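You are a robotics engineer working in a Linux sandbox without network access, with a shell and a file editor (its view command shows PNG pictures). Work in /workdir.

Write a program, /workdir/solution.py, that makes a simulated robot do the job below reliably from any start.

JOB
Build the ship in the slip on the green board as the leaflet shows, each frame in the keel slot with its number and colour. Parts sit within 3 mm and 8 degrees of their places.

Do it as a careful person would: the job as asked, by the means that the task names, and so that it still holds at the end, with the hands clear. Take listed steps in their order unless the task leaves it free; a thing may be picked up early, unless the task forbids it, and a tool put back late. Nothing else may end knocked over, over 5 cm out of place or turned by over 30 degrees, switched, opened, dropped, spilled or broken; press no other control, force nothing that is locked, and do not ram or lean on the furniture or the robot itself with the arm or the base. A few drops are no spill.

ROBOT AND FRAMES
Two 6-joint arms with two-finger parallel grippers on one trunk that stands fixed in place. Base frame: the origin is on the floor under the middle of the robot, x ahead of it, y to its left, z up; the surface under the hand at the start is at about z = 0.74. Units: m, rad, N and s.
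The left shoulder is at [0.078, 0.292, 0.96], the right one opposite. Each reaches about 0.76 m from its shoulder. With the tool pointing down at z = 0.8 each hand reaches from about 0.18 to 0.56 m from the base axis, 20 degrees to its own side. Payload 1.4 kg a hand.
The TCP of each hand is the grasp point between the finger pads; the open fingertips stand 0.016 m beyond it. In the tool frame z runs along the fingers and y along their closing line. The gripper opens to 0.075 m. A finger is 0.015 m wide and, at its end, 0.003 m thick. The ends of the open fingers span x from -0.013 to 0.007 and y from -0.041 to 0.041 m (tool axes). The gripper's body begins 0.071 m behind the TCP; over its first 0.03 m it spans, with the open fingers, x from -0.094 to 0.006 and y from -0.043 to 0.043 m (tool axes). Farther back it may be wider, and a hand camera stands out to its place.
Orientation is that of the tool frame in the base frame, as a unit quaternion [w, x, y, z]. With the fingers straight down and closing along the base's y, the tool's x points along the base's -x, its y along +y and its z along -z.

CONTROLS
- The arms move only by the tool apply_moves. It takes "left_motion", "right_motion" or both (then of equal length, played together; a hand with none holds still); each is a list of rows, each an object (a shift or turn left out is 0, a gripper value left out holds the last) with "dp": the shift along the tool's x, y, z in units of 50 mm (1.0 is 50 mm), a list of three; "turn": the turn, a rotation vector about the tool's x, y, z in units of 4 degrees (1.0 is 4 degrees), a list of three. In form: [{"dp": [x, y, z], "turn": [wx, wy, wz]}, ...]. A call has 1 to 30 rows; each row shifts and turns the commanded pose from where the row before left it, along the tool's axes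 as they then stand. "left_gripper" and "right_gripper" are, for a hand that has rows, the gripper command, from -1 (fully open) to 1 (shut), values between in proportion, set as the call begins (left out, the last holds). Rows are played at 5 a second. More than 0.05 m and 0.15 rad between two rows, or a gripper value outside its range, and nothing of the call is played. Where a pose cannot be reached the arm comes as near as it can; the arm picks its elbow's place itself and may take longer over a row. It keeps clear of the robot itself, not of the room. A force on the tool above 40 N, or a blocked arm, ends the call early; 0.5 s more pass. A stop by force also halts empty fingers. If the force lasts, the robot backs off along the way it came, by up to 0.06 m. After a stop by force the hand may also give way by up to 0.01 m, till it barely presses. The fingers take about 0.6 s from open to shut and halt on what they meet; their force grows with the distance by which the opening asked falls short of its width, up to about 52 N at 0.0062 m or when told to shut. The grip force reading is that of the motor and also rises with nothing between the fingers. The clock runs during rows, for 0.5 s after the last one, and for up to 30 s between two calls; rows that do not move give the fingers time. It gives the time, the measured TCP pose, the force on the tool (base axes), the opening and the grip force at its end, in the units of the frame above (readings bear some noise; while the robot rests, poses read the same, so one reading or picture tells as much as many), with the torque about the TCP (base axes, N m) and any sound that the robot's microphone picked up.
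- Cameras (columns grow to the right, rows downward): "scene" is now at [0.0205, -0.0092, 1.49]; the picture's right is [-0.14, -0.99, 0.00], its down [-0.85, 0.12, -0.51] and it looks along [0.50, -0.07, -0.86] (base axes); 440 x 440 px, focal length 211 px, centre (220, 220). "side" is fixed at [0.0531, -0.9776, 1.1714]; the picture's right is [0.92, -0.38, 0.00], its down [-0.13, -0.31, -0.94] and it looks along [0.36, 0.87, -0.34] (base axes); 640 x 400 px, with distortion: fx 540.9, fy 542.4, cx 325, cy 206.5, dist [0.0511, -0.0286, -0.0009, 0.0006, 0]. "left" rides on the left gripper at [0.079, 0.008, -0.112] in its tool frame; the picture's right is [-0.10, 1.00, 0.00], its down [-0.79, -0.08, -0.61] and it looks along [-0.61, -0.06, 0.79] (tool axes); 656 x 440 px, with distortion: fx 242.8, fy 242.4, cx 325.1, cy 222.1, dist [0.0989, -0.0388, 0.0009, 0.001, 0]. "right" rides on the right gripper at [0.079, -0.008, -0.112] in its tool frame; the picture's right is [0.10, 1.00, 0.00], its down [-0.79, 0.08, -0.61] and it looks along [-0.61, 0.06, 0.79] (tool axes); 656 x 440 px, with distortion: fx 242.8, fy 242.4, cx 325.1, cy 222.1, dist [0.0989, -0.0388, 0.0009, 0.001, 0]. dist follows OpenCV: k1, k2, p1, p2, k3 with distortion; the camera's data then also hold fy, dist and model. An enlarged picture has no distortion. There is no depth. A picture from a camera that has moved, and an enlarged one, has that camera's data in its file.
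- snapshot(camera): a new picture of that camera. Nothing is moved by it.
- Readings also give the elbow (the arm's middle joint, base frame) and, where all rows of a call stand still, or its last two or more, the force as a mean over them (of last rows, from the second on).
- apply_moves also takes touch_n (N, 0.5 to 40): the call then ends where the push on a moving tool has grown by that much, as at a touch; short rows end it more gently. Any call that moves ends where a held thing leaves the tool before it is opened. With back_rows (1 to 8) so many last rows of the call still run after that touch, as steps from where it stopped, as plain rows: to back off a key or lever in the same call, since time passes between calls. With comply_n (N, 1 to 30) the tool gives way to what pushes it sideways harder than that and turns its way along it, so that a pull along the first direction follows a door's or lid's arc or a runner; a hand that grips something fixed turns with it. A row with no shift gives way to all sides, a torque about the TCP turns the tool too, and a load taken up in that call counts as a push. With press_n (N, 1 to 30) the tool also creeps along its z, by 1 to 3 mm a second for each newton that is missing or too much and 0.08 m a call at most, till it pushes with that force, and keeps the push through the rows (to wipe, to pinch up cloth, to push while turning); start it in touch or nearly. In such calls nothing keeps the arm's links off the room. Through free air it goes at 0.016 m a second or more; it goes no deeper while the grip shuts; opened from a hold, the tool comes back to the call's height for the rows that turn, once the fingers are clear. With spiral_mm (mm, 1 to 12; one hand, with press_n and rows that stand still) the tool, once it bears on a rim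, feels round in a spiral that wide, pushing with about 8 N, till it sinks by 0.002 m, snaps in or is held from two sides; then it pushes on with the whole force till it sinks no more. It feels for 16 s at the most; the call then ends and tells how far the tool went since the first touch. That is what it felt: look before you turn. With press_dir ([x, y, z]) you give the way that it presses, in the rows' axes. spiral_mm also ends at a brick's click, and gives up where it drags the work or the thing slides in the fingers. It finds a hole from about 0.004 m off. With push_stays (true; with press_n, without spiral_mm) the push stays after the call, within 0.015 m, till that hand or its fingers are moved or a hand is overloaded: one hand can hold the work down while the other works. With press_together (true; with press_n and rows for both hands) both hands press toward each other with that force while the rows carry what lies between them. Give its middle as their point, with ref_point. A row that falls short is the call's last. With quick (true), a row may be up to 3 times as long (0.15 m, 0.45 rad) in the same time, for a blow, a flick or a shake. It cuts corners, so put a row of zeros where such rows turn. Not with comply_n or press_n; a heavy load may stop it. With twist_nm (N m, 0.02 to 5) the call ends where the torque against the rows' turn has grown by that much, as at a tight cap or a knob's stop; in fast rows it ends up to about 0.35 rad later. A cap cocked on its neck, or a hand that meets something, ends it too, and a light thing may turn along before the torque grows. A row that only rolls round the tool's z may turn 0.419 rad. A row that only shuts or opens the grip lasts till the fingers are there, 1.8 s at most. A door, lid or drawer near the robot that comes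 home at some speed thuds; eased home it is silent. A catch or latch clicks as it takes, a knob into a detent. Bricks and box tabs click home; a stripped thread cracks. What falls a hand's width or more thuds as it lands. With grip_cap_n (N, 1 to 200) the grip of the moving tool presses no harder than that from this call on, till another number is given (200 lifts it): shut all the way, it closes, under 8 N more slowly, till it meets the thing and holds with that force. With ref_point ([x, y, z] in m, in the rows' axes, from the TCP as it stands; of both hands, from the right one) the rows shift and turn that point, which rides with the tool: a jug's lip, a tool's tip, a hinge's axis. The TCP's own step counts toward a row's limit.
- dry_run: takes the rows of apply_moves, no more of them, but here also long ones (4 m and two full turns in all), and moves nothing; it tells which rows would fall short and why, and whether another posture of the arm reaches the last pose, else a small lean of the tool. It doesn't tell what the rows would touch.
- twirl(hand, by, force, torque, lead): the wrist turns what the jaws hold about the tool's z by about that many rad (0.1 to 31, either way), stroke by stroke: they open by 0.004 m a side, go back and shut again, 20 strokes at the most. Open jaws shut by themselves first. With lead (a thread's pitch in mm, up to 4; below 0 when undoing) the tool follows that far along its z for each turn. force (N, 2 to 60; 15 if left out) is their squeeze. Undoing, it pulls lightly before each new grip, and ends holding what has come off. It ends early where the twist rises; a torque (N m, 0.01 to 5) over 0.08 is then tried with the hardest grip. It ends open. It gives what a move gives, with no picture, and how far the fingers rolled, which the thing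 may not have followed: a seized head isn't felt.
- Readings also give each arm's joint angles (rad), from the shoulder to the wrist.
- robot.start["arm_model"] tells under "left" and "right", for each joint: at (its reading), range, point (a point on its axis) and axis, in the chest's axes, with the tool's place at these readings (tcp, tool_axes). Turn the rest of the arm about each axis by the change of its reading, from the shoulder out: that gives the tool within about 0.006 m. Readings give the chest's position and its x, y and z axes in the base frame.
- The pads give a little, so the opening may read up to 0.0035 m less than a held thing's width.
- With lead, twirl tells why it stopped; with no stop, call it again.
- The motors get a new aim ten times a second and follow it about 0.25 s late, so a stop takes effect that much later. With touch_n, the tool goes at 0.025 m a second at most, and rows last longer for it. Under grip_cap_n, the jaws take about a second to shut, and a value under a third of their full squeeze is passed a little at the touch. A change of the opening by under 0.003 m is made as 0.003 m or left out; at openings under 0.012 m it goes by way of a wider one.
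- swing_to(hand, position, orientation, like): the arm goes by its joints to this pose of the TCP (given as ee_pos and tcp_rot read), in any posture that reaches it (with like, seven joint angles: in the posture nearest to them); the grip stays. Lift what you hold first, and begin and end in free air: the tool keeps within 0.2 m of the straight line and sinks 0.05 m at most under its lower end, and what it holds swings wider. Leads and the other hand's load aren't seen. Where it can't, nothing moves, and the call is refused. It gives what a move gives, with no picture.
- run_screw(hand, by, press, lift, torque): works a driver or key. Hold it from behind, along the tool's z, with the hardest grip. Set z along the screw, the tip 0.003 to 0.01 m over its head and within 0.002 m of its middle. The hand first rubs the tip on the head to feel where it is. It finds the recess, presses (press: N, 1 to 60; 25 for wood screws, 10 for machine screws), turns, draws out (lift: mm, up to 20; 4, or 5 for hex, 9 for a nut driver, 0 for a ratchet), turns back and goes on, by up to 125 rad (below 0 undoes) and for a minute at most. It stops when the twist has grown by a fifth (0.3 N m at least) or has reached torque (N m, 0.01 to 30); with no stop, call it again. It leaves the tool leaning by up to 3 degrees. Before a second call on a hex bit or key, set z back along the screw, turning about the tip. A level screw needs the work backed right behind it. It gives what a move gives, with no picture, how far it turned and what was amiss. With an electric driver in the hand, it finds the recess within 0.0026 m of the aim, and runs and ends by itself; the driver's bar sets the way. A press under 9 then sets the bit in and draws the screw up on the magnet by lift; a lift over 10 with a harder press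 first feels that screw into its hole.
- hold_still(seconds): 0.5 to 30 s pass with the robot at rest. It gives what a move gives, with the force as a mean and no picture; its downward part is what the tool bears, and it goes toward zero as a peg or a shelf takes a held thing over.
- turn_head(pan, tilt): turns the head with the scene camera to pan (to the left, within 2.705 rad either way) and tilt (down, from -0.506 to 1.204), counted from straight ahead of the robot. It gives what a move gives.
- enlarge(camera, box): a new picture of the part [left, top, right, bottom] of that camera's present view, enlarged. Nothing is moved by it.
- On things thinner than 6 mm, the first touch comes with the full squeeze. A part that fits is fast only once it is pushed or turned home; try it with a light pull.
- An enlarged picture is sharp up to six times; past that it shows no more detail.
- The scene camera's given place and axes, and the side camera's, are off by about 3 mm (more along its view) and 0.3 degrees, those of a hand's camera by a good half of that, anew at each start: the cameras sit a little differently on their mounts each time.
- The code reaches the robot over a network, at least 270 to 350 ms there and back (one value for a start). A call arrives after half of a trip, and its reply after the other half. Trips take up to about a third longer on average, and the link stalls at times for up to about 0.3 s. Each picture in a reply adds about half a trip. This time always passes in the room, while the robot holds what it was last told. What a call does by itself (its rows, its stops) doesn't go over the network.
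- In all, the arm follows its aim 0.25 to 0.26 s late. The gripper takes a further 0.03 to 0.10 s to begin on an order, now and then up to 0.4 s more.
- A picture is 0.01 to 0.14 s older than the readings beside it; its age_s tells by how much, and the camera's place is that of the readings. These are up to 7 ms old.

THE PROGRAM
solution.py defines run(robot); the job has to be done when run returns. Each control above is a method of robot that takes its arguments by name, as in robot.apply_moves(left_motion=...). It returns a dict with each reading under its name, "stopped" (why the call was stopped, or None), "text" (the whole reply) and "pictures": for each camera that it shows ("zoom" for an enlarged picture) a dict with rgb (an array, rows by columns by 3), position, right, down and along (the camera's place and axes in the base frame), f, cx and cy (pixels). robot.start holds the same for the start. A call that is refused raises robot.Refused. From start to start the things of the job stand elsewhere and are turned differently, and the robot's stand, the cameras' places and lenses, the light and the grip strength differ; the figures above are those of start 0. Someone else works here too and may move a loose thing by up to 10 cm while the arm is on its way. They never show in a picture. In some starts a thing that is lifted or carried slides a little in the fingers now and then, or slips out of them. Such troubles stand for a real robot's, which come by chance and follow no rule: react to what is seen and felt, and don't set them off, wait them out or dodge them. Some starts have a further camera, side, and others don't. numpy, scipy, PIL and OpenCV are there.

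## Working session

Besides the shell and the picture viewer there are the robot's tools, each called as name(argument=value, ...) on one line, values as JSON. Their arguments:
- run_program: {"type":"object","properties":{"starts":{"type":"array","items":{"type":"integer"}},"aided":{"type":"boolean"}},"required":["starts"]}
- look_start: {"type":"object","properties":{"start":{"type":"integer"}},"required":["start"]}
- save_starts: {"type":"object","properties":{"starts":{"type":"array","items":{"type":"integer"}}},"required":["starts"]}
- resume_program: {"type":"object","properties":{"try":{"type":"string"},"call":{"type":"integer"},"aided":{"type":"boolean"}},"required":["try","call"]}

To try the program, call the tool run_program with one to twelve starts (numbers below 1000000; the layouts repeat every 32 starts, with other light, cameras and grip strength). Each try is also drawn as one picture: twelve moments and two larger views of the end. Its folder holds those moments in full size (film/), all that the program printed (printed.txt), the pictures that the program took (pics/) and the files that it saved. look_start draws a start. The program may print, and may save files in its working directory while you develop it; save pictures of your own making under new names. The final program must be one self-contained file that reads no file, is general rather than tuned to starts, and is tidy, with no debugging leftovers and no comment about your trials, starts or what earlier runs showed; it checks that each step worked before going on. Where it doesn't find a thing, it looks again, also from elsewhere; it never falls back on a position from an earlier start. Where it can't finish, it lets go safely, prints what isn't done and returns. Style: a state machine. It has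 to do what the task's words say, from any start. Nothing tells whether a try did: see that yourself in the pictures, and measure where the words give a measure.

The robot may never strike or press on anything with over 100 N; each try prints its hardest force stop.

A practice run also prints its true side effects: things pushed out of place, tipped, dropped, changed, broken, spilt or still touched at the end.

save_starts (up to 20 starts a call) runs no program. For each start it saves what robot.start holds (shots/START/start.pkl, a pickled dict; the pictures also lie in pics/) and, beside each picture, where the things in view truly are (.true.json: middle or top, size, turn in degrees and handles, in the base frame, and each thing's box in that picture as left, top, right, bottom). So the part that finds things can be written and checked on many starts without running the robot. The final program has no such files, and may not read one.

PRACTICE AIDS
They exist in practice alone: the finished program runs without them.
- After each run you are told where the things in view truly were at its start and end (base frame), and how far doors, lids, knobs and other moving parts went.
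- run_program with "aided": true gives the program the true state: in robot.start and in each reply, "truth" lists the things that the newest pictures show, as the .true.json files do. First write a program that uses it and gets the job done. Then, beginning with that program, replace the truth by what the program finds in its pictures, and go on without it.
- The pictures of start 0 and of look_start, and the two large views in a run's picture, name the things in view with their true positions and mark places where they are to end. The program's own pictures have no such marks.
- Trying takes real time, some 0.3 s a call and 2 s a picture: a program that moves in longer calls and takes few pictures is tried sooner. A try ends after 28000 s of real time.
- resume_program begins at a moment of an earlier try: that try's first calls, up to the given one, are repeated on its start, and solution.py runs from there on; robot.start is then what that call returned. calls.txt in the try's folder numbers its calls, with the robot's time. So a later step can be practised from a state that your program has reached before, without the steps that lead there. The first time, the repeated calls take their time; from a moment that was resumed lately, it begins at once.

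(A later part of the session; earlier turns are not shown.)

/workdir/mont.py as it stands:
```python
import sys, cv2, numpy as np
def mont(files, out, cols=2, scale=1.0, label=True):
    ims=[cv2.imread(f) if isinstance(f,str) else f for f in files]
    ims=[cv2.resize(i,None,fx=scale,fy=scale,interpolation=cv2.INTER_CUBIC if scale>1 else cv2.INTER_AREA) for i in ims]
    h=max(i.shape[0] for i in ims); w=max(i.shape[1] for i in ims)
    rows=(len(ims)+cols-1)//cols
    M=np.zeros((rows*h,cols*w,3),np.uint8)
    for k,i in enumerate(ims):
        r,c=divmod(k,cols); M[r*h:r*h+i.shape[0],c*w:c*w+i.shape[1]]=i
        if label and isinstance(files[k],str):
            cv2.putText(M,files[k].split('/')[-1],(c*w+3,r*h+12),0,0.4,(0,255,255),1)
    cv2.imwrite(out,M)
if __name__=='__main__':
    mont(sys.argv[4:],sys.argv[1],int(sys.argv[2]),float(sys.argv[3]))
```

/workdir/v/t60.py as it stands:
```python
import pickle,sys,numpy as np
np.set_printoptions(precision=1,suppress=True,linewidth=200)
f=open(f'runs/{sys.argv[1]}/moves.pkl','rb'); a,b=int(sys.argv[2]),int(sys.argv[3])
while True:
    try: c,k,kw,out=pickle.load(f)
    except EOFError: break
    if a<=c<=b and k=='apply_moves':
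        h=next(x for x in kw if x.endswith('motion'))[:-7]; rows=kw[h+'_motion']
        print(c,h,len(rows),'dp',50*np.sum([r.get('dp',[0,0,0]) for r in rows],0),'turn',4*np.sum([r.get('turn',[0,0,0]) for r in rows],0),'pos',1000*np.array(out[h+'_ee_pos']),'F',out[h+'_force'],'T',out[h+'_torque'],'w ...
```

```bash
cd /workdir && python3 v/t60.py 035_start28 417 470 | cut -c1-220; python3 mont.py v/m.png 3 0.64 runs/035_start28/{w178,f178,f180,f190,f197,f198}.jpg
```

```text
417 right 13 dp [-14.3   2.6 -37.5] turn [-1.6 -0.4  0.2] pos [ 548.6 -326.   833.7] F [0.4, -0.1, -1.5] T [0.01, -0.03, -0.03] w 0.0438 0.1 None []
418 right 3 dp [14.2 -2.2 37.4] turn [ 1.6  0.4 -0.2] pos [ 549.3 -323.1  807. ] F [-6.4, -0.4, 2.3] T [-0.06, -0.08, 0.04] w 0.0438 0.4 None []
421 right 24 dp [ 9.2  3.7 27.7] turn [ 0.7 -0.2 -0.3] pos [ 556.2 -322.4  804.6] F [-1.7, 1.8, 11.2] T [-0.45, -0.48, -0.15] w 0.0435 0.0 None []
423 right 30 dp [ -4.5  -0.6 -18. ] turn [ 0.1 -0.5  0.1] pos [ 553.9 -320.9  806.1] F [-0.6, 0.9, 5.1] T [-0.19, -0.14, -0.02] w 0.0438 0.0 None []
424 right 11 dp [ 2.8  1.2 18.9] turn [ 0.1  0.5 -0. ] pos [ 556.1 -322.6  804.5] F [-3.0, 1.6, 10.1] T [-0.39, -0.43, -0.13] w 0.0435 0.0 None []
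425 right 4 dp [0. 0. 0.] turn [0. 0. 0.] pos [ 556.1 -322.6  804.6] F [-2.5, 1.2, 9.7] T [-0.35, -0.45, -0.11] w 0.0435 0.1 None []
426 right 30 dp [-20.2   6.2 -64.7] turn [-2.9 -1.   1. ] pos [ 553.7 -324.3  832. ] F [0.6, -0.3, 0.2] T [-0.01, -0.04, 0.0] w 0.0438 0.1 None []
427 right 3 dp [12.4 -8.2 36.1] turn [ 2.4  1.2 -0.8] pos [ 548.2 -321.9  806.9] F [-1.4, 1.3, 3.2] T [-0.16, -0.02, 0.01] w 0.0438 0.1 None []
430 right 22 dp [ 7.1  3.6 28.1] turn [ 0.5 -0.1 -0.2] pos [ 568.6 -322.3  801.9] F [0.2, 0.6, 7.2] T [-0.29, -0.08, -0.02] w 0.0438 0.4 None []
432 right 30 dp [ -7.2   0.5 -30. ] turn [-0.5 -0.7  0.1] pos [ 554.8 -322.6  806.5] F [1.1, 1.0, 0.4] T [-0.13, -0.09, -0.02] w 0.0438 0.4 None []
433 right 16 dp [ 7.2  0.  30.4] turn [ 0.7  0.4 -0.2] pos [ 570.1 -323.3  801.4] F [1.7, 1.1, 8.1] T [-0.33, -0.1, -0.01] w 0.0438 0.7 None []
434 right 4 dp [0. 0. 0.] turn [0. 0. 0.] pos [ 570.  -323.3  801.4] F [0.6, 1.6, 7.9] T [-0.32, -0.11, 0.0] w 0.0438 0.5 None []
435 right 30 dp [-15.2  23.3 -46.9] turn [-6.  -1.   1.5] pos [ 567.6 -324.9  810.9] F [-2.1, 0.6, -2.7] T [0.01, -0.02, -0.03] w 0.0438 0.0 None []
436 right 3 dp [ -4.8   0.1 -15.2] turn [0. 0. 0.] pos [ 568.  -324.6  829.9] F [1.4, -0.4, 0.2] T [-0.04, 0.02, -0.04] w 0.0438 0.0 None []
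437 right 4 dp [ 12.3 -23.3  33. ] turn [ 5.4  1.2 -1.3] pos [ 550.7 -322.2  807.4] F [1.1, -0.3, 1.5] T [-0.02, 0.02, 0.02] w 0.0438 0.1 None []
440 right 25 dp [ 7.3  3.7 27.3] turn [ 0.3 -0.2 -0.1] pos [ 568.9 -322.9  801. ] F [-3.4, 2.0, 6.9] T [-0.33, -0.16, -0.04] w 0.0438 0.4 None []
442 right 30 dp [ -7.1   0.1 -28.6] turn [-0.4 -0.3  0. ] pos [ 553.3 -322.3  807. ] F [-1.1, 0.8, 1.3] T [-0.07, -0.1, 0.01] w 0.0438 0.5 None []
443 right 15 dp [ 6.9 -0.1 29.9] turn [ 0.7  0.5 -0.2] pos [ 570.7 -323.1  801.4] F [0.7, 1.3, 9.0] T [-0.35, -0.11, -0.02] w 0.0438 0.8 None []
444 right 4 dp [0. 0. 0.] turn [0. 0. 0.] pos [ 570.7 -323.   801.5] F [1.1, 1.0, 7.5] T [-0.31, -0.11, 0.02] w 0.0438 0.6 None []
445 right 30 dp [-12.9  24.4 -41.4] turn [-6.4 -1.   1.5] pos [ 569.3 -323.8  807.7] F [5.9, -0.9, 0.4] T [0.01, 0.0, 0.03] w 0.0438 0.1 None []
446 right 4 dp [ -6.5   0.2 -21.3] turn [0. 0. 0.] pos [ 569.8 -322.4  829.3] F [0.5, -1.1, 0.2] T [-0.02, -0.03, 0.0] w 0.0438 0.1 None []
447 right 4 dp [ 11.7 -24.   33.3] turn [ 5.8  1.1 -1.3] pos [ 550.9 -321.7  806.5] F [-7.0, -0.2, 0.5] T [-0.08, -0.05, -0.01] w 0.0438 0.1 None []
450 right 24 dp [ 7.2  3.  28. ] turn [ 0.5 -0.1 -0.1] pos [ 553.5 -323.7  805.2] F [-3.0, 1.3, 11.9] T [-0.45, -0.69, -0.15] w 0.0435 0.1 None []
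452 right 30 dp [ -2.5  -0.8 -18.9] turn [-0.2 -0.4 -0.1] pos [ 553.4 -322.   806.4] F [-1.0, 0.4, 5.0] T [-0.23, -0.29, -0.04] w 0.0438 0.1 None []
453 right 11 dp [ 2.9  1.3 19.3] turn [ 0.1  0.5 -0. ] pos [ 554.8 -322.9  805. ] F [-5.7, 1.0, 11.1] T [-0.46, -0.62, -0.12] w 0.0435 0.0 None []
454 right 4 dp [0. 0. 0.] turn [0. 0. 0.] pos [ 554.9 -322.9  805.2] F [-3.0, 1.8, 11.1] T [-0.43, -0.57, -0.1] w 0.0435 0.1 None []
455 right 30 dp [-19.2   4.9 -62.7] turn [-2.8 -0.9  0.6] pos [ 553.2 -323.3  829.9] F [7.6, -0.4, -0.5] T [-0.03, 0.04, 0.03] w 0.0438 0.0 None []
456 right 1 dp [-1.  -0.1 -3. ] turn [0. 0. 0.] pos [ 553.5 -324.4  833.5] F [7.2, 0.5, 0.3] T [-0.03, 0.0, -0.07] w 0.0438 0.1 None []
457 right 30 dp [ -43.   -52.3 -102.6] turn [ -24.7   -2.  -176.5] pos [ 581.9 -329.2  943. ] F [-3.1, 0.1, -1.1] T [-0.01, -0.05, -0.03] w 0.0438 0.1 None []
458 right 5 dp [ 10.7  48.4 145.2] turn [-14.3  -0.6   1.3] pos [ 577.6 -329.1  826.2] F [-2.5, -0.7, 3.3] T [0.06, 0.21, -0.09] w 0.0435 0.1 None []
461 right 4 dp [0. 0. 0.] turn [0. 0. 0.] pos [ 549.9 -329.   807.9] F [-7.6, -0.5, 0.0] T [0.0, -0.04, 0.04] w 0.0438 0.0 None []
462 right 12 dp [ -0.8   0.1 -40.4] turn [ 1.2  0.1 -0.4] pos [ 548.  -330.   835.6] F [-5.8, 0.7, -1.7] T [-0.03, -0.04, -0.01] w 0.0438 0.0 None []
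463 right 3 dp [ 0.9 -0.5 40.3] turn [-1.2 -0.1  0.4] pos [ 547.3 -328.   803.4] F [-7.5, -0.8, -0.2] T [0.02, -0.08, 0.0] w 0.0438 0.1 None []
466 right 18 dp [ 0.1 -4.3 28.5] turn [-0.3 -0.3 -0.3] pos [ 550.7 -325.4  776.1] F [-0.5, -0.4, -1.1] T [0.0, 0.04, -0.02] w 0.0438 0.0 None []
468 right 4 dp [0. 0. 0.] turn [0. 0. 0.] pos [ 550.3 -325.4  775.3] F [1.1, 0.7, 1.0] T [0.02, 0.01, 0.03] w 0.033 59.0 None []
469 right 8 dp [ -2.4   2.6 -35.5] turn [ 0.1  0.  -0.2] pos [ 547.2 -326.4  800.6] F [-0.2, 0.0, -1.2] T [0.03, -0.01, 0.01] w 0.033 58.8 None []
```

View /workdir/v/m.png

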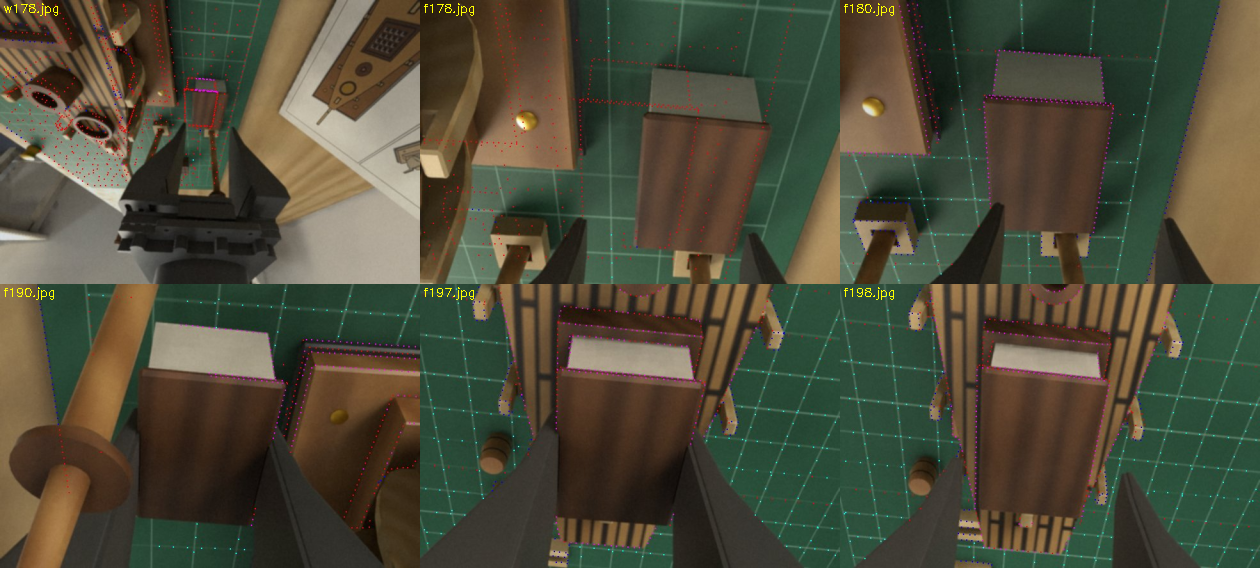

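```bash
cd /workdir && for r in 035_start{28,29,30,31,55,56,57,34,40,42}; do grep -A2 "check deckhouse\|check grating" runs/$r/log.txt | grep "^   f" | sed 's/| cam [^|]*//' | cut -c1-230 | sed "s/^/$r/"; done; python3 mont.py v/m.png 2 1.0 runs/035_start28/{f197,f198}.jpg
```

```text
035_start28   f198 v1 tool[0.3 0.3 0.7][-0.1 -0.   0. ] st 0.73/547 | keel 0.27/5 [ 0.1 -0.1 -0.1][0.  0.2 0. ] | aft deck 0.57/173 [-0.5 -0.1  0.2][-0.  -0.5 -0.2] | deckhouse 0.78/121 [ 0.2 -1.9  4. ][0.2 0.9 0.1]
035_start29   f187 v1 tool[-0.  -0.5  0.4][-0. -0.  0.] st 0.76/702 | keel 0.34/6 [ 0.  0. -0.][-0.  0. -0.] | aft deck 0.68/243 [-0.5  0.2  0.2][-0.  -0.1 -0. ] | deckhouse 0.79/121 [-0.5 -2.3  3.9][ 0.5 -0.4 -0.1]
035_start29   f192 v1 tool[ 0.2  0.2 -0. ][-0.1  0.  -0.1] st 0.68/612 | keel 0.64/27 [ 0.1 -0.2  0. ][-0.  -0.1 -0. ] | aft deck 0.67/419 [-0.2 -0.2 -0.1][-0.1 -0.3 -0.1] | deckhouse 0.87/122 [ 0.6 -0.2  0.2][ 0.1 -0.7 -0.2]
035_start29   f203 v1 tool[-0.3  0.4 -0.1][-0.2 -0.1  0.1] st 0.62/687 | keel 0.70/44 [-0.  -0.1 -0. ][-0.   0.1  0. ] | fore deck 0.60/387 [-0.1 -0.5 -0.1][ 0.  -0.3 -0. ] | grating 0.94/275 [-0.3 -0.3  0.2][-0.   0.  -0.1]
035_start30   f200 v1 tool[ 0.7  0.7 -0.4][ 0.1  0.1 -0. ] st 0.72/390 | keel 0.50/24 [ 0.  -0.2  0. ][ 0.   1.6 -0. ] | aft deck 0.75/309 [ 0.  -0.1 -0. ][-0.  0.  0.] | deckhouse 0.95/99 [ 0.1  0.  -0.2][0.2 0.4 0.4]
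035_start30   f210 v1 tool[ 0.   0.7 -0.6][0. 0. 0.] st 0.68/409 | keel 0.81/19 [ 0.  -0.  -0.1][-0.  -0.1  0. ] | fore deck 0.55/194 [ 0.2 -0.4  0. ][-0.   0.4  0.1] | grating 0.99/321 [0.2 0.2 0.2][-0.1  0.3  0.1]
035_start31   f276 v1 tool[0.1 0.1 0.3][-0.  -0.   0.1] st 0.81/894 | aft deck 0.65/204 [-0.5 -0.   0.2][-0.  -0.2  0. ] | deckhouse 0.85/113 [-0.3 -0.8  0.2][-0.3  0.8  0.5]
035_start31   f286 v1 tool[0.1 0.4 0.4][ 0.  -0.  -0.1] st 0.63/806 | keel 0.35/37 [ 0.1 -0.   0. ][-0.  -0.3  0. ] | fore deck 0.68/400 [-0.7  0.2  0.5][ 0.  -0.2  0.3] | grating 0.97/304 [-0.3 -0.2  0.2][-0.   0.3  0. ]
035_start55   f206 v1 tool[ 0.4 -0.2  0.2][-0.  -0.1 -0.1] st 0.71/697 | keel 0.44/6 [ 0.1  0.  -0.1][ 0.   0.1 -0. ] | aft deck 0.60/246 [-0.2  0.   0.3][ 0.  -0.1 -0. ] | deckhouse 0.80/117 [0.9 2.7 4.3][-0.6  0.6 -0.1]
035_start55   f211 v1 tool[ 0.5 -0.1  0.3][ 0.2  0.2 -0.1] st 0.65/625 | keel 0.60/30 [-0.1 -0.2 -0.1][-0.   0.3  0. ] | aft deck 0.64/427 [ 0.  -0.1 -0. ][-0.  -0.7 -0.1] | deckhouse 0.84/124 [-0.4 -0.   0.2][-0.   0.9 -0.2]
035_start55   f222 v1 tool[ 0.8 -0.6  0.7][ 0.2  0.  -0. ] st 0.66/418 | keel 0.65/22 [-0.  -0.1 -0. ][0. 0. 0.] | fore deck 0.53/195 [-0.1 -0.2  0.1][ 0.  -0.2  0.2] | grating 0.98/335 [0.1 0.3 0.1][ 0.6 -0.1  0.2]
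035_start56   f218 v1 tool[ 0.3 -0.   0.3][-0.  0. -0.] st 0.74/591 | keel 0.53/23 [ 0.  -0.1  0. ][-0.   0.2  0. ] | aft deck 0.77/397 [-0.4 -0.4 -0.1][-0.  -0.6 -0.1] | deckhouse 0.84/123 [0.2 0.2 0.1][-0.1 -0.6  0. ]
035_start56   f228 v1 tool[0.2 0.5 0.7][ 0.  -0.  -0.1] st 0.69/790 | keel 0.52/38 [0.1 0.  0.1][ 0.  -0.1  0. ] | fore deck 0.69/382 [-0.4 -0.4  0.1][-0.  -0.2  0.3] | grating 0.98/298 [0.3 0.3 0.1][ 0.1  0.1 -0.1]
035_start57   f192 v1 tool[ 0.2  0.2 -0.2][0.1 0.  0.1] st 0.71/430 | keel 0.63/32 [ 0.  -0.1  0. ][ 0.   0.3 -0. ] | aft deck 0.73/335 [ 0.1 -0.3 -0. ][-0.1 -0.3  0. ] | deckhouse 0.76/113 [-0.1 -0.3  0.2][-0.1  0.3 -0.1]
035_start57   f202 v1 tool[0.6 0.3 0.4][ 0.   0.1 -0.1] st 0.65/659 | keel 0.56/42 [ 0.  -0.1  0. ][ 0.   0.2 -0. ] | fore deck 0.66/388 [-0.3 -0.3  0.2][ 0.  -0.3  0.2] | grating 0.94/285 [ 0.1 -0.3  0.1][0.1 0.  0.2]
035_start34   f206 v1 tool[ 0.6  0.1 -0. ][-0.   0.1  0.1] st 0.76/452 | keel 0.65/38 [0.  0.1 0. ][-0.   0.3  0. ] | aft deck 0.79/351 [-0.1 -0.2  0.1][-0.  -0.3  0.1] | deckhouse 0.90/101 [0.1 0.3 0.1][-0.  -0.3  0. ]
035_start34   f217 v1 tool[-1.   0.2  0.7][0.  0.1 0. ] st 0.74/542 | keel 0.69/20 [ 0.  0. -0.][-0.  0.  0.] | fore deck 0.68/260 [-0.   0.2  0.1][-0.1  0.1  0.1] | grating 0.98/328 [ 0.3 -0.3  0.2][ 0.   0.1 -0. ]
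035_start40   f192 v1 tool[-1.5  0.3  0.5][ 0.2 -0.1 -0.1] st 0.73/508 | keel 0.26/13 [ 0.1 -0.  -0.2][-0.   0.2 -0. ] | aft deck 0.65/182 [-0.4 -0.1  0.2][ 0.  -0.6  0.2] | deckhouse 0.78/106 [ 0.2  0.1 -0.2][-0.4 -0.2  0. ]
035_start40   f206 v1 tool[0.3 1.1 0.7][ 0.1  0.1 -0.1] st 0.65/845 | keel 0.48/36 [ 0.1 -0.   0.1][ 0.  -1.7  0. ] | fore deck 0.64/393 [-0.3 -0.3  0.3][-0.  -0.4  0.1] | grating 0.97/309 [-0.2  0.4  0.5][ 0.1 -0.1  0. ]
035_start42   f209 v1 tool[ 0.6 -0.6  0.2][0.2 0.  0.1] st 0.68/468 | keel 0.43/21 [0.  0.1 0. ][0.  0.2 0. ] | aft deck 0.71/362 [-0.   0.3 -0.1][-0.  -0.1 -0.1] | deckhouse 0.94/100 [0.3 0.  0. ][ 0.1  0.1 -0.4]
035_start42   f220 v1 tool[-0.5  0.1  0.6][-0.  -0.1  0. ] st 0.74/478 | keel 0.78/20 [ 0.1 -0.   0. ][-0.  -0.1  0. ] | fore deck 0.65/216 [ 0.1 -0.4  0. ][-0.   0.2 -0. ] | grating 0.99/330 [0.3 0.2 0.2][-0.1  0.1 -0. ]
```

View /workdir/v/m.png

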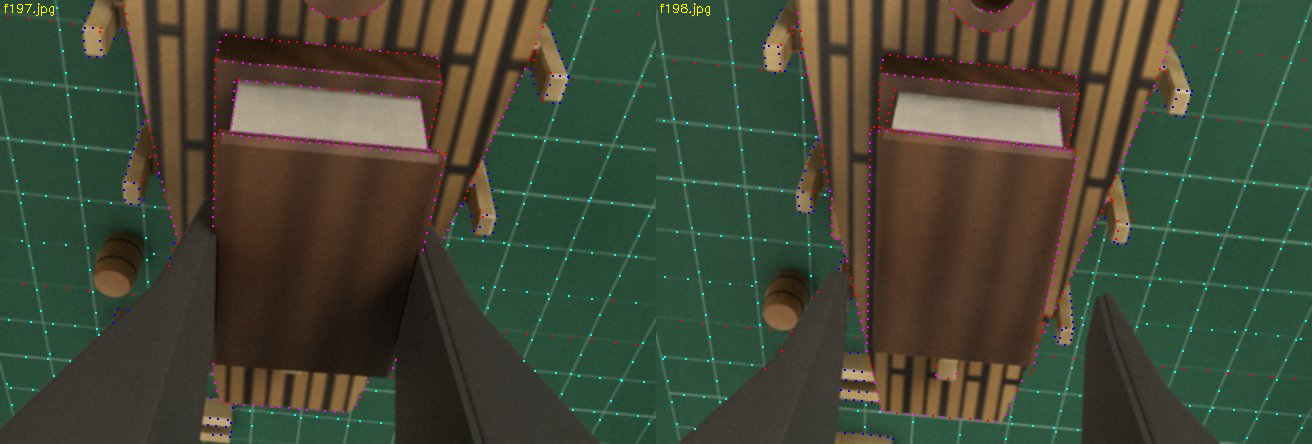

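```bash
cd /workdir && cat t49.py | head -40; grep -v "^   f\|gate" runs/035_start48/log.txt | head -30 | cut -c1-200; grep -v "^   f\|gate" runs/035_start48/log.txt | tail -32 | cut -c1-200
```

```text
# rebuild a Builder from a run's state, offline
from dev import *
import re
src=open('dbg.py').read()
for fn in ('_nodes','_restore'):
    exec(re.search(rf'def {fn}\(.*?(?=\n\S)',src,re.S)[0])
class R: pass
def builder(run,S):
    r=R(); r.start=pickle.load(open(f'runs/{run}/start.pkl','rb')); B=Builder(r); _restore(B,S); return B
if __name__=='__main__':
    S=[s for s in states('030_start2') if s['state']=='choose']
    B=builder('030_start2',S[2]); bench,arms=B.bench,B.arms
    part=bench.parts[15]; print(part.name,part.pose,part.rest)
    own=own_costs(arms[0],part,bench.board.pose); print(own)
    c=own+grip_costs(arms,part,part.pose,bench.relief(but=part),own<np.inf); print(c.min())
    print(hemmed_in(bench,arms))
import functools
@functools.lru_cache(None)
def picmap(run):
    moves=set()
    with open(f'runs/{run}/moves.pkl','rb') as f:
        while True:
            try: moves.add(pickle.load(f)[0])
            except EOFError: break
    fs=sorted(glob.glob(f'runs/{run}/pics/*_zoom.png'),key=lambda f:int(os.path.basename(f).split('_')[0]))
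    calls=[n for n in range(1,max(moves)+200) if n not in moves]
    return dict(zip(calls,fs))
[0 t=0 real=0 cpu=2] prepare 
[4 t=9 real=7 cpu=2] survey 
   missing ['deckhouse 0.92', 'far cask 1.19', 'near cask 1.19', 'capstan 1.19']
[16 t=9 real=175 cpu=31] choose 
[16 t=9 real=175 cpu=31] comb deckhouse
   merit 0.92 [ 182.1 -186.7  759.7] tilt 2
[16 t=9 real=175 cpu=31] calibrate deckhouse
[22 t=59 real=211 cpu=33] choose deckhouse
[22 t=59 real=211 cpu=33] comb deckhouse
   BEARINGS [ 2.9  6.  -4.8]
   merit 1.24 [ 180.6 -175.8  759.6] tilt 1
[26 t=68 real=228 cpu=35] choose deckhouse
[26 t=68 real=228 cpu=35] comb far cask
   merit 2.18 [ 248.6 -219.   755. ] tilt 0
[29 t=75 real=244 cpu=38] choose far cask
[29 t=75 real=244 cpu=38] comb near cask
   merit 1.94 [274.  40. 755.] tilt 0
[32 t=81 real=258 cpu=40] choose near cask
[32 t=81 real=258 cpu=40] comb capstan
   merit 1.96 [ 261.7 -134.1  756. ] tilt 0
[35 t=87 real=274 cpu=43] choose capstan
   plan keel left cost 3.2 spot [ 0.  0. 49.] lean 7 to board/slip [ 0.  0. 14.]
[35 t=87 real=287 cpu=46] approach keel
[38 t=96 real=298 cpu=48] grasp keel
[45 t=112 real=323 cpu=50] carry keel
[49 t=118 real=337 cpu=53] line_up keel
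[55 t=133 real=363 cpu=56] work_in keel
[70 t=153 real=416 cpu=61] release keel
[73 t=162 real=426 cpu=61] check keel
[74 t=162 real=428 cpu=62] choose keel
[375 t=839 real=1520 cpu=186] choose aft deck
   plan fore deck right cost 1.9 spot [ 0.  -7.  16.5] lean 7 to keel [  0.  -75.   61.8]
[375 t=839 real=1521 cpu=187] approach fore deck
[378 t=845 real=1532 cpu=189] grasp fore deck
[384 t=857 real=1546 cpu=191] carry fore deck
[388 t=865 real=1563 cpu=196] line_up fore deck
[394 t=882 real=1593 cpu=199] work_in fore deck
[418 t=929 real=1728 cpu=213] release fore deck
[421 t=937 real=1740 cpu=213] check fore deck
[422 t=937 real=1741 cpu=213] choose fore deck
   EXC Trouble('no grip brings the deckhouse to its place')
[422 t=937 real=1741 cpu=214] recover deckhouse
[424 t=943 real=1745 cpu=214] choose deckhouse
   EXC Trouble('no grip brings the deckhouse to its place')
[424 t=943 real=1745 cpu=214] recover deckhouse
[426 t=948 real=1748 cpu=214] choose deckhouse
   EXC Trouble('no grip brings the deckhouse to its place')
[426 t=948 real=1749 cpu=214] recover deckhouse
[428 t=953 real=1751 cpu=214] choose deckhouse
   EXC Trouble('no grip brings the deckhouse to its place')
[428 t=953 real=1752 cpu=214] recover deckhouse
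[430 t=957 real=1755 cpu=214] choose deckhouse
   EXC Trouble('no grip brings the deckhouse to its place')
[430 t=957 real=1755 cpu=215] recover deckhouse
[432 t=962 real=1758 cpu=215] choose deckhouse
   EXC Trouble('no grip brings the deckhouse to its place')
[432 t=962 real=1758 cpu=215] recover deckhouse
[434 t=966 real=1761 cpu=215] choose deckhouse
   EXC Trouble('no grip brings the deckhouse to its place')
[434 t=966 real=1761 cpu=215] recover deckhouse
[436 t=971 real=1764 cpu=215] choose deckhouse
[436 t=971 real=1764 cpu=215] finish deckhouse
```

```bash
cd /workdir && grep -v "gate" runs/035_start34/log.txt | sed 's/| cam [^|]*//' | awk '/plan keel/{exit} {print}' | cut -c1-200; grep -v "^   f\|gate" runs/035_start34/log.txt | tail -24 | cut -c1-200
```

```text
[0 t=0 real=0 cpu=2] prepare 
[4 t=8 real=5 cpu=2] survey 
   missing ['far cask 1.19', 'near cask 1.00', 'capstan 1.19']
[14 t=8 real=154 cpu=28] choose 
[14 t=8 real=154 cpu=28] comb far cask
   merit 1.19 [ 631.4 -151.2  755. ] tilt 0
[14 t=8 real=154 cpu=28] calibrate far cask
   f001 v1 tool[ 1.  -2.4  5.6][-0.6 -1.  -0.2] st 0.76/660 
   f002 v1 tool[-0.2  0.5  0.5][ 0.4 -0.2 -0.3] st 0.80/562 
   f003 v1 tool[ 0.  -0.4  1.9][ 0.2 -0.1  0.1] st 0.85/806 
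[20 t=53 real=186 cpu=30] choose far cask
[20 t=53 real=186 cpu=30] comb far cask
   f004 v2 tool[ 0.  -0.1 -0.1][-0.  -0.1  0. ] st 0.79/916 
   merit 1.82 [ 632.2 -150.7  754.5] tilt 0
[23 t=58 real=195 cpu=32] choose far cask
[23 t=58 real=195 cpu=32] comb near cask
   f005 v2 tool[ 0.1  0.  -0.1][ 0.  -0.1 -0. ] st 0.80/682 
   merit 1.18 [665.1 -95.6 747.8] tilt 90
[26 t=62 real=216 cpu=36] choose near cask
[26 t=62 real=216 cpu=36] comb near cask
   f006 v2 tool[-0.1 -0.3  0.1][-0.1  0.   0. ] st 0.89/788 
   merit 1.21 [664.9 -95.6 747.6] tilt 89
[29 t=70 real=234 cpu=39] choose near cask
[29 t=70 real=234 cpu=39] comb capstan
   f007 v2 tool[-0.1 -0.3 -0.5][-0.   0.1 -0. ] st 0.78/581
   merit 1.86 [ 398.5 -500.1  756. ] tilt 0
[32 t=78 real=249 cpu=42] choose capstan
   plan far cask right cost 19.2 spot [ 0.   0.  16.5] lean 35 to board/slip [-175. -115.    0.]
[32 t=78 real=286 cpu=54] approach far cask
   f008 v2 tool[ 0.2  0.1 -0.3][ 0.  -0.4 -0.1] st 0.84/517 | far cask 0.90/198 [-0.1  0.4  0.1][-0.  0. -0.]
[35 t=98 real=303 cpu=56] grasp far cask
   f009 v1 tool[-0.2  1.7  0.2][ 0.   0.  -0.1] st 0.86/185 | far cask 0.89/194 [-0.1  0.   0.1][0.  0.1 0. ]
   f010 v1 tool[-0.6  0.6 -0.7][ 0.1 -0.3 -0.1] st 0.84/130 | far cask 0.88/157 [0.1 0.3 0.3][-0.   0.2  0. ]
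   f011 v1 tool[ 0.1  0.1 -0.1][ 0.1 -0.1  0. ] st 0.84/129 | far cask 0.88/157 [0.1 0.4 0.3][-0.   0.3  0. ]
[41 t=115 real=321 cpu=56] carry far cask
   f012 v2 tool[-0.  -0.1 -0. ][-0.  -0.1  0. ] st 0.65/709 | far cask 0.77/157 [0.1 0.1 0.1][-0.2 -0.  -0. ]
   f013 v1 tool[-0.  -0.   0.2][-0.  -0.1 -0.1] st 0.63/311 | far cask 0.78/155 [0.2 0.3 0.2][-0.3 -0.  -0. ]
[44 t=121 real=332 cpu=58] line_up far cask
   f014 v1 tool[ 0.4 -0.   0.4][-0.   0.1 -0.1] st 0.61/317 | far cask 0.82/157 [ 0. -0. -0.][-0.  0. -0.]
   f015 v1 tool[-0.6  0.2 -0.2][ 0.  -0.1 -0.1] st 0.61/306 | far cask 0.82/159 [ 0.  0. -0.][ 0. -0.  0.]
   f016 v1 tool[-0.3  0.6  0.2][-0.  -0.1  0. ] st 0.61/309 | far cask 0.84/159 [-0. -0. -0.][ 0. -0.  0.]
[50 t=138 real=353 cpu=59] work_in far cask
   f017 v1 tool[-0.2  0.1  0.3][-0.1  0.  -0.1] st 0.61/324 | far cask 0.78/157 [-0.  -0.1 -0.1][-0.1 -0.   0. ]
[52 t=140 real=357 cpu=59] release far cask
[55 t=147 real=362 cpu=59] check far cask
   f018 v1 tool[ 0.2  0.2 -0.2][-0. -0.  0.] st 0.65/348 | far cask 0.91/198 [ 2.3  1.7 -0.1][-0.1  0.   0. ]
[56 t=147 real=364 cpu=60] choose far cask
   plan near cask right cost 35.7 spot [ 0.   3.8 10. ] lean -50 to board/slip [-190.  -246.9    1.8]
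[56 t=147 real=523 cpu=128] approach near cask
   BEARINGS [-0.9 21.4 -0.8]
   f019 v2 tool[-0.   0.2 -0.3][ 0.1 -0.3 -0. ] st 0.82/414 | near cask 0.10/177 [-4.4  0.3 -0.2][-0.  -2.7  0. ]
[59 t=181 real=546 cpu=129] seek near cask
[59 t=181 real=546 cpu=129] survey near cask
   missing ['near cask 1.01']
[67 t=189 real=586 cpu=144] choose near cask
[67 t=189 real=586 cpu=144] comb near cask
   f020 v2 tool[ 0.3  0.3 -0.4][ 0.1 -0.2 -0. ] st 0.80/693 
   merit 1.33 [665.  -95.5 746.9] tilt 84
[70 t=212 real=602 cpu=146] choose near cask
   plan near cask right cost 48.9 spot [ 0.   5.3 12.5] lean -47 to board/slip [-175.  -201.9    1.8]
[70 t=212 real=614 cpu=155] approach near cask
   BEARINGS [-0.8 16.1 -0.5]
   f021 v2 tool[-0.1  0.1 -0. ][ 0.1 -0.1 -0. ] st 0.82/424 | near cask 0.16/157 [-4.3  5.4 -1.1][-0.7 -1.7  0. ]
[73 t=226 real=627 cpu=156] seek near cask
[73 t=226 real=627 cpu=156] survey near cask
   missing ['near cask 0.92']
[81 t=234 real=657 cpu=170] choose near cask
[81 t=234 real=657 cpu=170] comb near cask
   f022 v2 tool[ 0.3  0.3 -0.4][ 0.1 -0.2 -0. ] st 0.80/690 
   merit 1.32 [664.6 -95.7 746.9] tilt 84
[84 t=257 real=673 cpu=171] choose near cask
   plan near cask right cost 52.8 spot [ 0.   5.3 10.5] lean -47 to board/slip [-172.8 -207.2    1.8]
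[84 t=257 real=698 cpu=188] approach near cask
   BEARINGS [ 0.3 10.7 -1. ]
   f023 v2 tool[-0.1 -0.  -0.1][ 0.1 -0.1 -0. ] st 0.80/406 | near cask 0.15/160 [-3.7  5.8 -0.6][-1.2 -2.2 -0. ]
[87 t=278 real=713 cpu=189] seek near cask
[87 t=278 real=713 cpu=189] survey near cask
   missing ['near cask 0.93']
[95 t=286 real=745 cpu=203] choose near cask
[95 t=286 real=745 cpu=203] comb near cask
   f024 v2 tool[ 0.4 -0.2 -0.8][ 0.1 -0.2 -0. ] st 0.80/682 
   merit 1.34 [664.7 -95.7 746.9] tilt 84
[98 t=308 real=760 cpu=204] choose near cask
[519 t=1218 real=2100 cpu=364] check grating
[520 t=1218 real=2102 cpu=365] choose grating
   plan far cask right cost 5.1 spot [ 0.   0.  16.5] lean 28 to aft deck [ 25. -53.   4.]
[520 t=1218 real=2103 cpu=365] approach far cask
[523 t=1224 real=2113 cpu=367] grasp far cask
[528 t=1236 real=2129 cpu=369] carry far cask
[531 t=1245 real=2143 cpu=373] line_up far cask
[533 t=1253 real=2153 cpu=373] work_in far cask
[537 t=1260 real=2176 cpu=375] release far cask
[540 t=1266 real=2194 cpu=375] check far cask
[541 t=1266 real=2196 cpu=375] choose far cask
   EXC Trouble('no grip brings the near cask to its place')
[541 t=1266 real=2197 cpu=376] recover near cask
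[543 t=1273 real=2202 cpu=376] choose near cask
   EXC Trouble('no grip brings the near cask to its place')
[543 t=1273 real=2202 cpu=377] recover near cask
[545 t=1279 real=2206 cpu=377] choose near cask
   EXC Trouble('no grip brings the near cask to its place')
[545 t=1279 real=2206 cpu=378] recover near cask
[547 t=1284 real=2209 cpu=378] choose near cask
   EXC Trouble('no grip brings the near cask to its place')
[547 t=1284 real=2211 cpu=378] recover near cask
[549 t=1290 real=2214 cpu=378] choose near cask
[549 t=1290 real=2214 cpu=378] finish near cask
```

```bash
cd /workdir && awk '/plan aft deck/{f=1} f' runs/035_start45/log.txt | sed 's/| cam [^|]*//' | cut -c1-200 | head -40; python3 v/t60.py 035_start45 335 352 | cut -c1-260
```

```text
   plan aft deck right cost 20.3 spot [  0.  -39.   16.5] lean 21 to board/slip [-115.2 -190.     0. ]
[339 t=751 real=1290 cpu=144] approach aft deck
   f150 v2 tool[-0.   0.   0.1][-0. -0. -0.] st 0.87/440 | aft deck 0.77/535 [ 0.2 -0.2  0.4][0.  0.4 0.1]
[342 t=755 real=1296 cpu=146] grasp aft deck
   f151 v1 tool[-1.3  2.9 -0.6][-0.1 -0.1 -0.2] st 0.86/108 | aft deck 0.75/488 [-0.2  0.1 -0.2][ 0.   0.1 -0.1]
   f152 v2 tool[0.5 0.2 0.5][ 0.1  0.  -0. ] st 0.86/114 | aft deck 0.73/468 [ 0.1  0.2 -0.2][-0.1 -0.3  0.1] head 0.62/265
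   f153 v2 tool[0. 0. 0.][ 0. -0.  0.] st 0.87/111 | aft deck 0.74/466 [ 0.1  0.2 -0.2][-0.1 -0.3  0.1] head 0.62/269
[349 t=771 real=1313 cpu=148] carry aft deck
   f154 v3 tool[-0.4 -0.   0.1][0.  0.1 0. ] st 0.63/1304 | keel 0.59/8 [-0.4  0.2 -0. ][-0.1  0.4 -0.1] | aft deck 0.75/469 [-0.   0.   0.1][ 0.3  0.1 -0.1] head 0.57/148
   f155 v2 tool[-0.3  0.   0.1][ 0.   0.1 -0. ] st 0.68/449 | keel 0.57/10 [-0.1  0.2  0.2][-0.   0.1 -0. ] | aft deck 0.74/470 [ 0.1 -0.   0.2][ 0.3  0.  -0.1] head 0.56/149
[353 t=780 real=1329 cpu=152] line_up aft deck
   f156 v2 tool[-1.2  0.6  0.5][-0.1 -0.1 -0.2] st 0.65/419 | keel 0.19/1 [ 0.  -0.   0.1][-0. -0. -0.] | aft deck 0.75/474 [0.1 0.  0.2][0. 0. 0.] head 0.54/147
      gate 6 f156 [-1.5  0.8  5.5][-1.5  1.9  6.2] r[0.3 0.2 0.5] aim [-1.  -0.2 -1.  -0.2] d [ 0.  -0.   0.3] F [1.4 0.1 0.3] w 13.7
   f157 v2 tool[-0.6  0.2  0.3][-0.   0.1 -0. ] st 0.66/436 | keel 0.41/5 [-0.2  0.1  0.2][-0. -0. -0.] | aft deck 0.77/471 [0.1 0.  0.1][ 0.1 -0.   0. ] head 0.51/151
      gate 6 f157 [-0.4  0.3  6.6][-0.4  0.4  6.6] r[-0. -0.  0.] aim [-1.  -0.2 -1.  -0.2] d [-0.5  0.1 -0.6] F [ 2.1  1.2 -0.5] w 13.7
[359 t=796 real=1351 cpu=155] work_in aft deck
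   f158 v2 tool[ 0.3 -0.3 -0.7][-0.  -0.1 -0.1] st 0.65/426 | keel 0.47/3 [-0.1  0.1  0.1][-0. -0. -0.] | aft deck 0.79/470 [0.  0.  0.2][ 0.1 -0.   0. ] head 0.58/149
      gate -2 f158 [-1.5 -0.2  0.5][-1.5 -0.2  0.9] r[ 0.2  0.  -0. ] aim [-1.  -0.2 -1.  -0.2] d [-0.7 -0.9 -2.1] F [-0.4  0.2  3.6] w 13.7
[362 t=800 real=1358 cpu=157] release aft deck
[365 t=808 real=1364 cpu=157] check aft deck
   f159 v1 tool[ 0.6 -0.3  0.5][0.1 0.1 0.1] st 0.67/408 | aft deck 0.82/537 [ 0.1 -1.4  0.2][-0.1 -0.1 -0. ]
[366 t=808 real=1366 cpu=157] choose aft deck
   plan aft deck right cost 5.2 spot [  0.  -39.   16.5] lean 28 to keel [ 0.  79.  61.8]
[366 t=808 real=1367 cpu=158] approach aft deck
   f160 v2 tool[-0.   0.1  0. ][-0. -0. -0.] st 0.67/1095 | aft deck 0.81/483 [ 0.6 -0.  -0.2][0.2 0.1 0. ]
[369 t=815 real=1376 cpu=159] grasp aft deck
   f161 v1 tool[ 1.2  0.5 -0.5][-0.  -0.  -0.2] st 0.63/277 | aft deck 0.85/471 [ 0.   0.1 -0.1][-0.1 -0.1 -0.1]
   f162 v2 tool[-0.2 -0.1  0.4][ 0. -0. -0.] st 0.77/337 | aft deck 0.83/474 [-0.  -0.5  0.2][-0.1 -0.  -0. ] head 0.41/193
   f163 v2 tool[0. 0. 0.][ 0. -0.  0.] st 0.76/333 | aft deck 0.83/471 [-0.  -0.5  0.2][-0.1 -0.  -0. ] head 0.41/199
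[376 t=831 real=1396 cpu=163] carry aft deck
   STOP stopped in row 6 (right hand): the held thing left the tool; the commanded pose is now the measured one
   EXC Trouble('the right arm was stopped: stopped in row 6 (right hand): the held thing left the tool; the commanded pose is now the measured one')
[377 t=838 real=1402 cpu=163] recover aft deck
[379 t=842 real=1405 cpu=163] seek aft deck
[379 t=842 real=1405 cpu=163] survey aft deck
   missing ['aft deck 0.00']
[389 t=846 real=1422 cpu=168] choose aft deck
[389 t=846 real=1422 cpu=168] comb aft deck
   f164 v2 tool[-0.3  0.2 -0.1][ 0.   0.1 -0. ] st 0.73/1493 | keel 0.68/53 [0.  0.9 0.2][-0.   0.2  0. ]
   merit 0.00 [ 414.2 -205.8  906.7] tilt 4
335 left 8 dp [-7.7 -4.3 -1.8] turn [ 0.7 -1.3 -0.8] pos [ 494.8 -157.8  832.2] F [-1.4, 2.7, -0.1] T [-0.05, 0.01, 0.01] w 0.0042 55.1 None []
336 left 4 dp [0. 0. 0.] turn [0. 0. 0.] pos [ 495.6 -158.2  832.4] F [0.6, -0.9, -0.8] T [0.02, 0.02, 0.02] w 0.0152 0.1 None []
337 left 9 dp [-33.2  -1.  -21.1] turn [0. 0. 0.] pos [ 496.5 -157.1  868.5] F [-1.1, 1.2, -0.8] T [-0.03, -0.01, 0.0] w 0.0152 0.0 None []
339 left 29 dp [ -76.1 1026.8  141. ] turn [-41.   48.4 -54.3] pos [140.2 605.3 991. ] F [0.0, 0.6, 0.1] T [0.04, 0.01, -0.04] w 0.0152 0.1 None []
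340 right 18 dp [-160.7  562.   293.7] turn [-27.3  -2.4 -75.5] pos [ 622.3 -339.7  797.7] F [8.0, -1.6, -0.7] T [-0.03, 0.07, -0.07] w 0.0255 0.1 None []
343 right 18 dp [ 9.   0.3 21.9] turn [ 0.5 -0.2 -0.5] pos [ 623.2 -336.2  774.4] F [0.1, 0.2, 0.4] T [0.05, -0.01, 0.0] w 0.0255 0.0 None []
345 right 17 dp [ 1.7 -3.4  1.3] turn [0.3 0.2 0.3] pos [ 621.1 -340.2  771.9] F [-2.1, 1.5, 0.9] T [-0.05, 0.04, -0.02] w 0.0255 0.0 None []
346 right 4 dp [0. 0. 0.] turn [0. 0. 0.] pos [ 621.5 -340.1  772. ] F [-1.7, 0.6, 1.2] T [0.0, 0.02, -0.01] w 0.0137 55.0 None []
347 right 8 dp [-14.5   1.1 -32.7] turn [ 0.1  0.1 -0.1] pos [ 620.1 -340.4  799. ] F [5.1, -0.2, -1.6] T [0.02, 0.02, -0.05] w 0.0137 55.2 None []
350 right 24 dp [ 48.3 214.3   2.2] turn [-27.4  -0.2 -79.8] pos [ 365.  -227.7  790.3] F [0.0, -1.0, 0.7] T [-0.01, 0.02, 0.02] w 0.0137 55.1 None []
```

```bash
cd /workdir && python3 mont.py v/m.png 3 0.64 runs/035_start34/{w006,w019,f019,w021,w023,f023}.jpg
```

```text
(no output)
```

View /workdir/v/m.png

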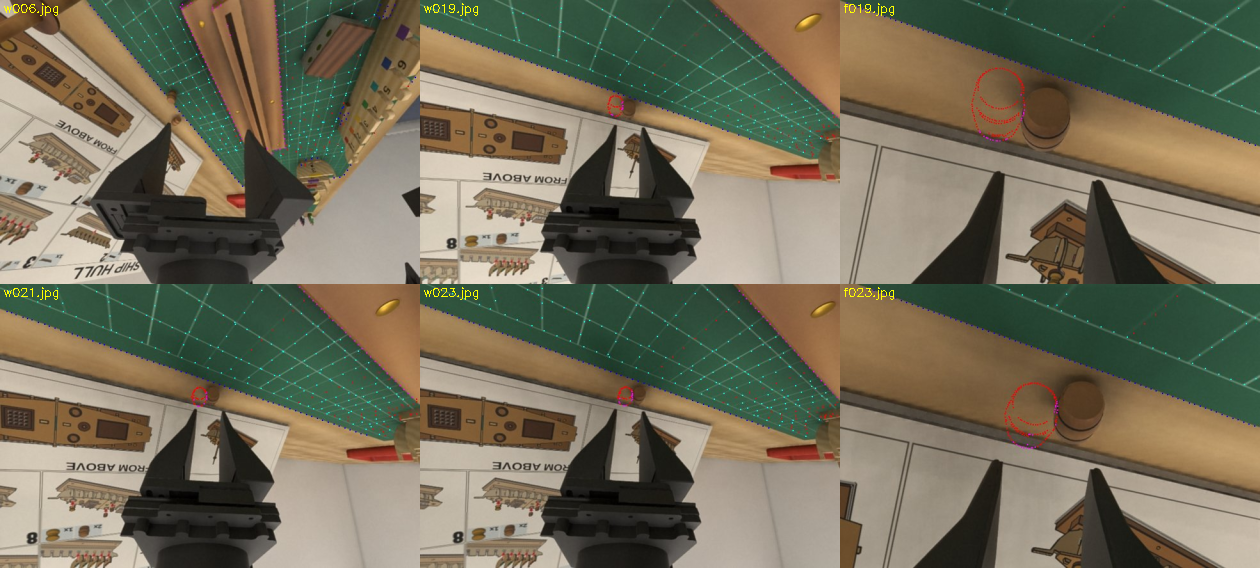

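```bash
cd /workdir && cat t57.py; cat dev.py | head -40; grep -c BEARINGS runs/035_start*/log.txt; grep -h BEARINGS runs/035_start*/log.txt
```

```text
# alias test on the wide views after long moves
from t49 import *
for run in sys.argv[1:]:
  SS=states(run); pm=picmap(run); out=[]
  for a,b in zip(SS,SS[1:]):
    if a['state'] in('comb','approach','carry') and b['state']!='recover':
        pics=[loadpic(pm[n]) for n in range(a['calls']+1,b['calls']+1) if n in pm]; pics=[p for p in pics if p['f']<240 and p['rgb'].shape[1]>600]
        if not pics: continue
        B=builder(run,b); arm,W=B.arm,B.bench; view=View(pics[0],arm.camera); start=arm.tool.local; res=[]; t0=time.time()
        steady=W.landmarks+[p for p in W.parts if p.seated]
        for step in itertools.product((0,-1,1),repeat=2):
            arm.tool.local=shifted(start,0.02*np.r_[step,0])
            fit=Fit([view],W.bodies()+arm.fingers,steady,{arm.tool:leeway(0.001,0.2*DEG)},[0.002],1); res.append(fit.support()[0])
        k=np.argmax(res[1:])+1; out.append(f"{res[0]:.2f}/{res[k]:.2f}"+('*'+str(k) if res[k]>res[0] else ''))
  print(run,f'{time.time()-t0:.1f}s',' '.join(out),flush=True)
import glob, json, pickle, sys, time, os
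exec(compile(''.join(open(f).read() for f in sorted(glob.glob('/workdir/src/[0-8]*.py'))),'lib','exec'))
from mont import mont
np.set_printoptions(precision=2,suppress=True,linewidth=200)
def loadpic(f):
    d=json.load(open(f.replace('.png','.json'))); d['rgb']=cv2.imread(f)[:,:,::-1].copy()
    if 'dist' in d:
        K=np.array([[d['f'],0,d['cx']-.5],[0,d['fy'],d['cy']-.5],[0,0,1]]); K2=K.copy(); K2[1,1]=d['f']
        d['rgb']=cv2.undistort(d['rgb'],K,np.array(d['dist']),None,K2)
    return d
def overlay(view,fit,s=1.0,crop=None):
    im=cv2.resize(np.clip(view.rgb,0,255).astype(np.uint8)[:,:,::-1],None,fx=s,fy=s,interpolation=cv2.INTER_CUBIC)
    for m in fit.marks:
        if m.view is not view: continue
        for p,a in zip(view.project(apply(m.body.pose,m.own)),m.agreement()):
            c=(0,0,255) if a<0.4 else ((255,255,0) if m.printed else (255,0,0))
            x,y=np.rint((p+.5)*s-.5).astype(int); im[max(y,0):y+2,max(x,0):x+2]=c
    if crop: im=im[int(crop[1]*s):int(crop[3]*s),int(crop[0]*s):int(crop[2]*s)]
    return im
def drawn(view,bodies):
    d=Drawing(view,bodies); return np.clip(d.colours[d.face]*view.gain,0,255).astype(np.uint8)[:,:,::-1]
def plot(Y,w=600,h=230):
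    Y=np.array(Y); im=np.full((h,w,3),255,np.uint8); lo,hi=Y.min(),Y.max(); f=lambda v:(h-10-(v-lo)/(hi-lo)*(h-20))
    st=10**np.floor(np.log10(hi-lo)); st/=2 if (hi-lo)/st<3 else 1
    for v in np.arange(np.ceil(lo/st)*st,hi,st): cv2.line(im,(0,int(f(v))),(w,int(f(v))),(220,)*3); cv2.putText(im,f'{v:.1f}',(0,int(f(v))),0,.4,(0,0,0))
    for y,c in zip(Y.T,[(0,0,255),(0,160,0),(255,0,0),(0,160,255),(200,0,200),(0,0,0)]):
        cv2.polylines(im,[np.c_[np.linspace(30,w-5,len(y)),f(y)].astype(np.int32)],False,c,1,cv2.LINE_AA)
    return im
def states(run):
    out=[]
    with open(f'/workdir/runs/{run}/states.pkl','rb') as f:
        while True:
            try: out.append(pickle.load(f))
            except EOFError: return out
def spose(S,name):
    T,parent=S['nodes'][name]
    return T if parent is None else spose(S,parent)@T
runs/035_start28/log.txt:0
runs/035_start29/log.txt:0
runs/035_start30/log.txt:0
runs/035_start31/log.txt:0
runs/035_start34/log.txt:4
runs/035_start40/log.txt:0
runs/035_start42/log.txt:0
runs/035_start45/log.txt:0
runs/035_start48/log.txt:1
runs/035_start55/log.txt:0
runs/035_start56/log.txt:0
runs/035_start57/log.txt:0
   BEARINGS [-0.9 21.4 -0.8]
   BEARINGS [-0.8 16.1 -0.5]
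   BEARINGS [ 0.3 10.7 -1. ]
   BEARINGS [ 5.8 -6.9 -5.2]
   BEARINGS [ 2.9  6.  -4.8]
```

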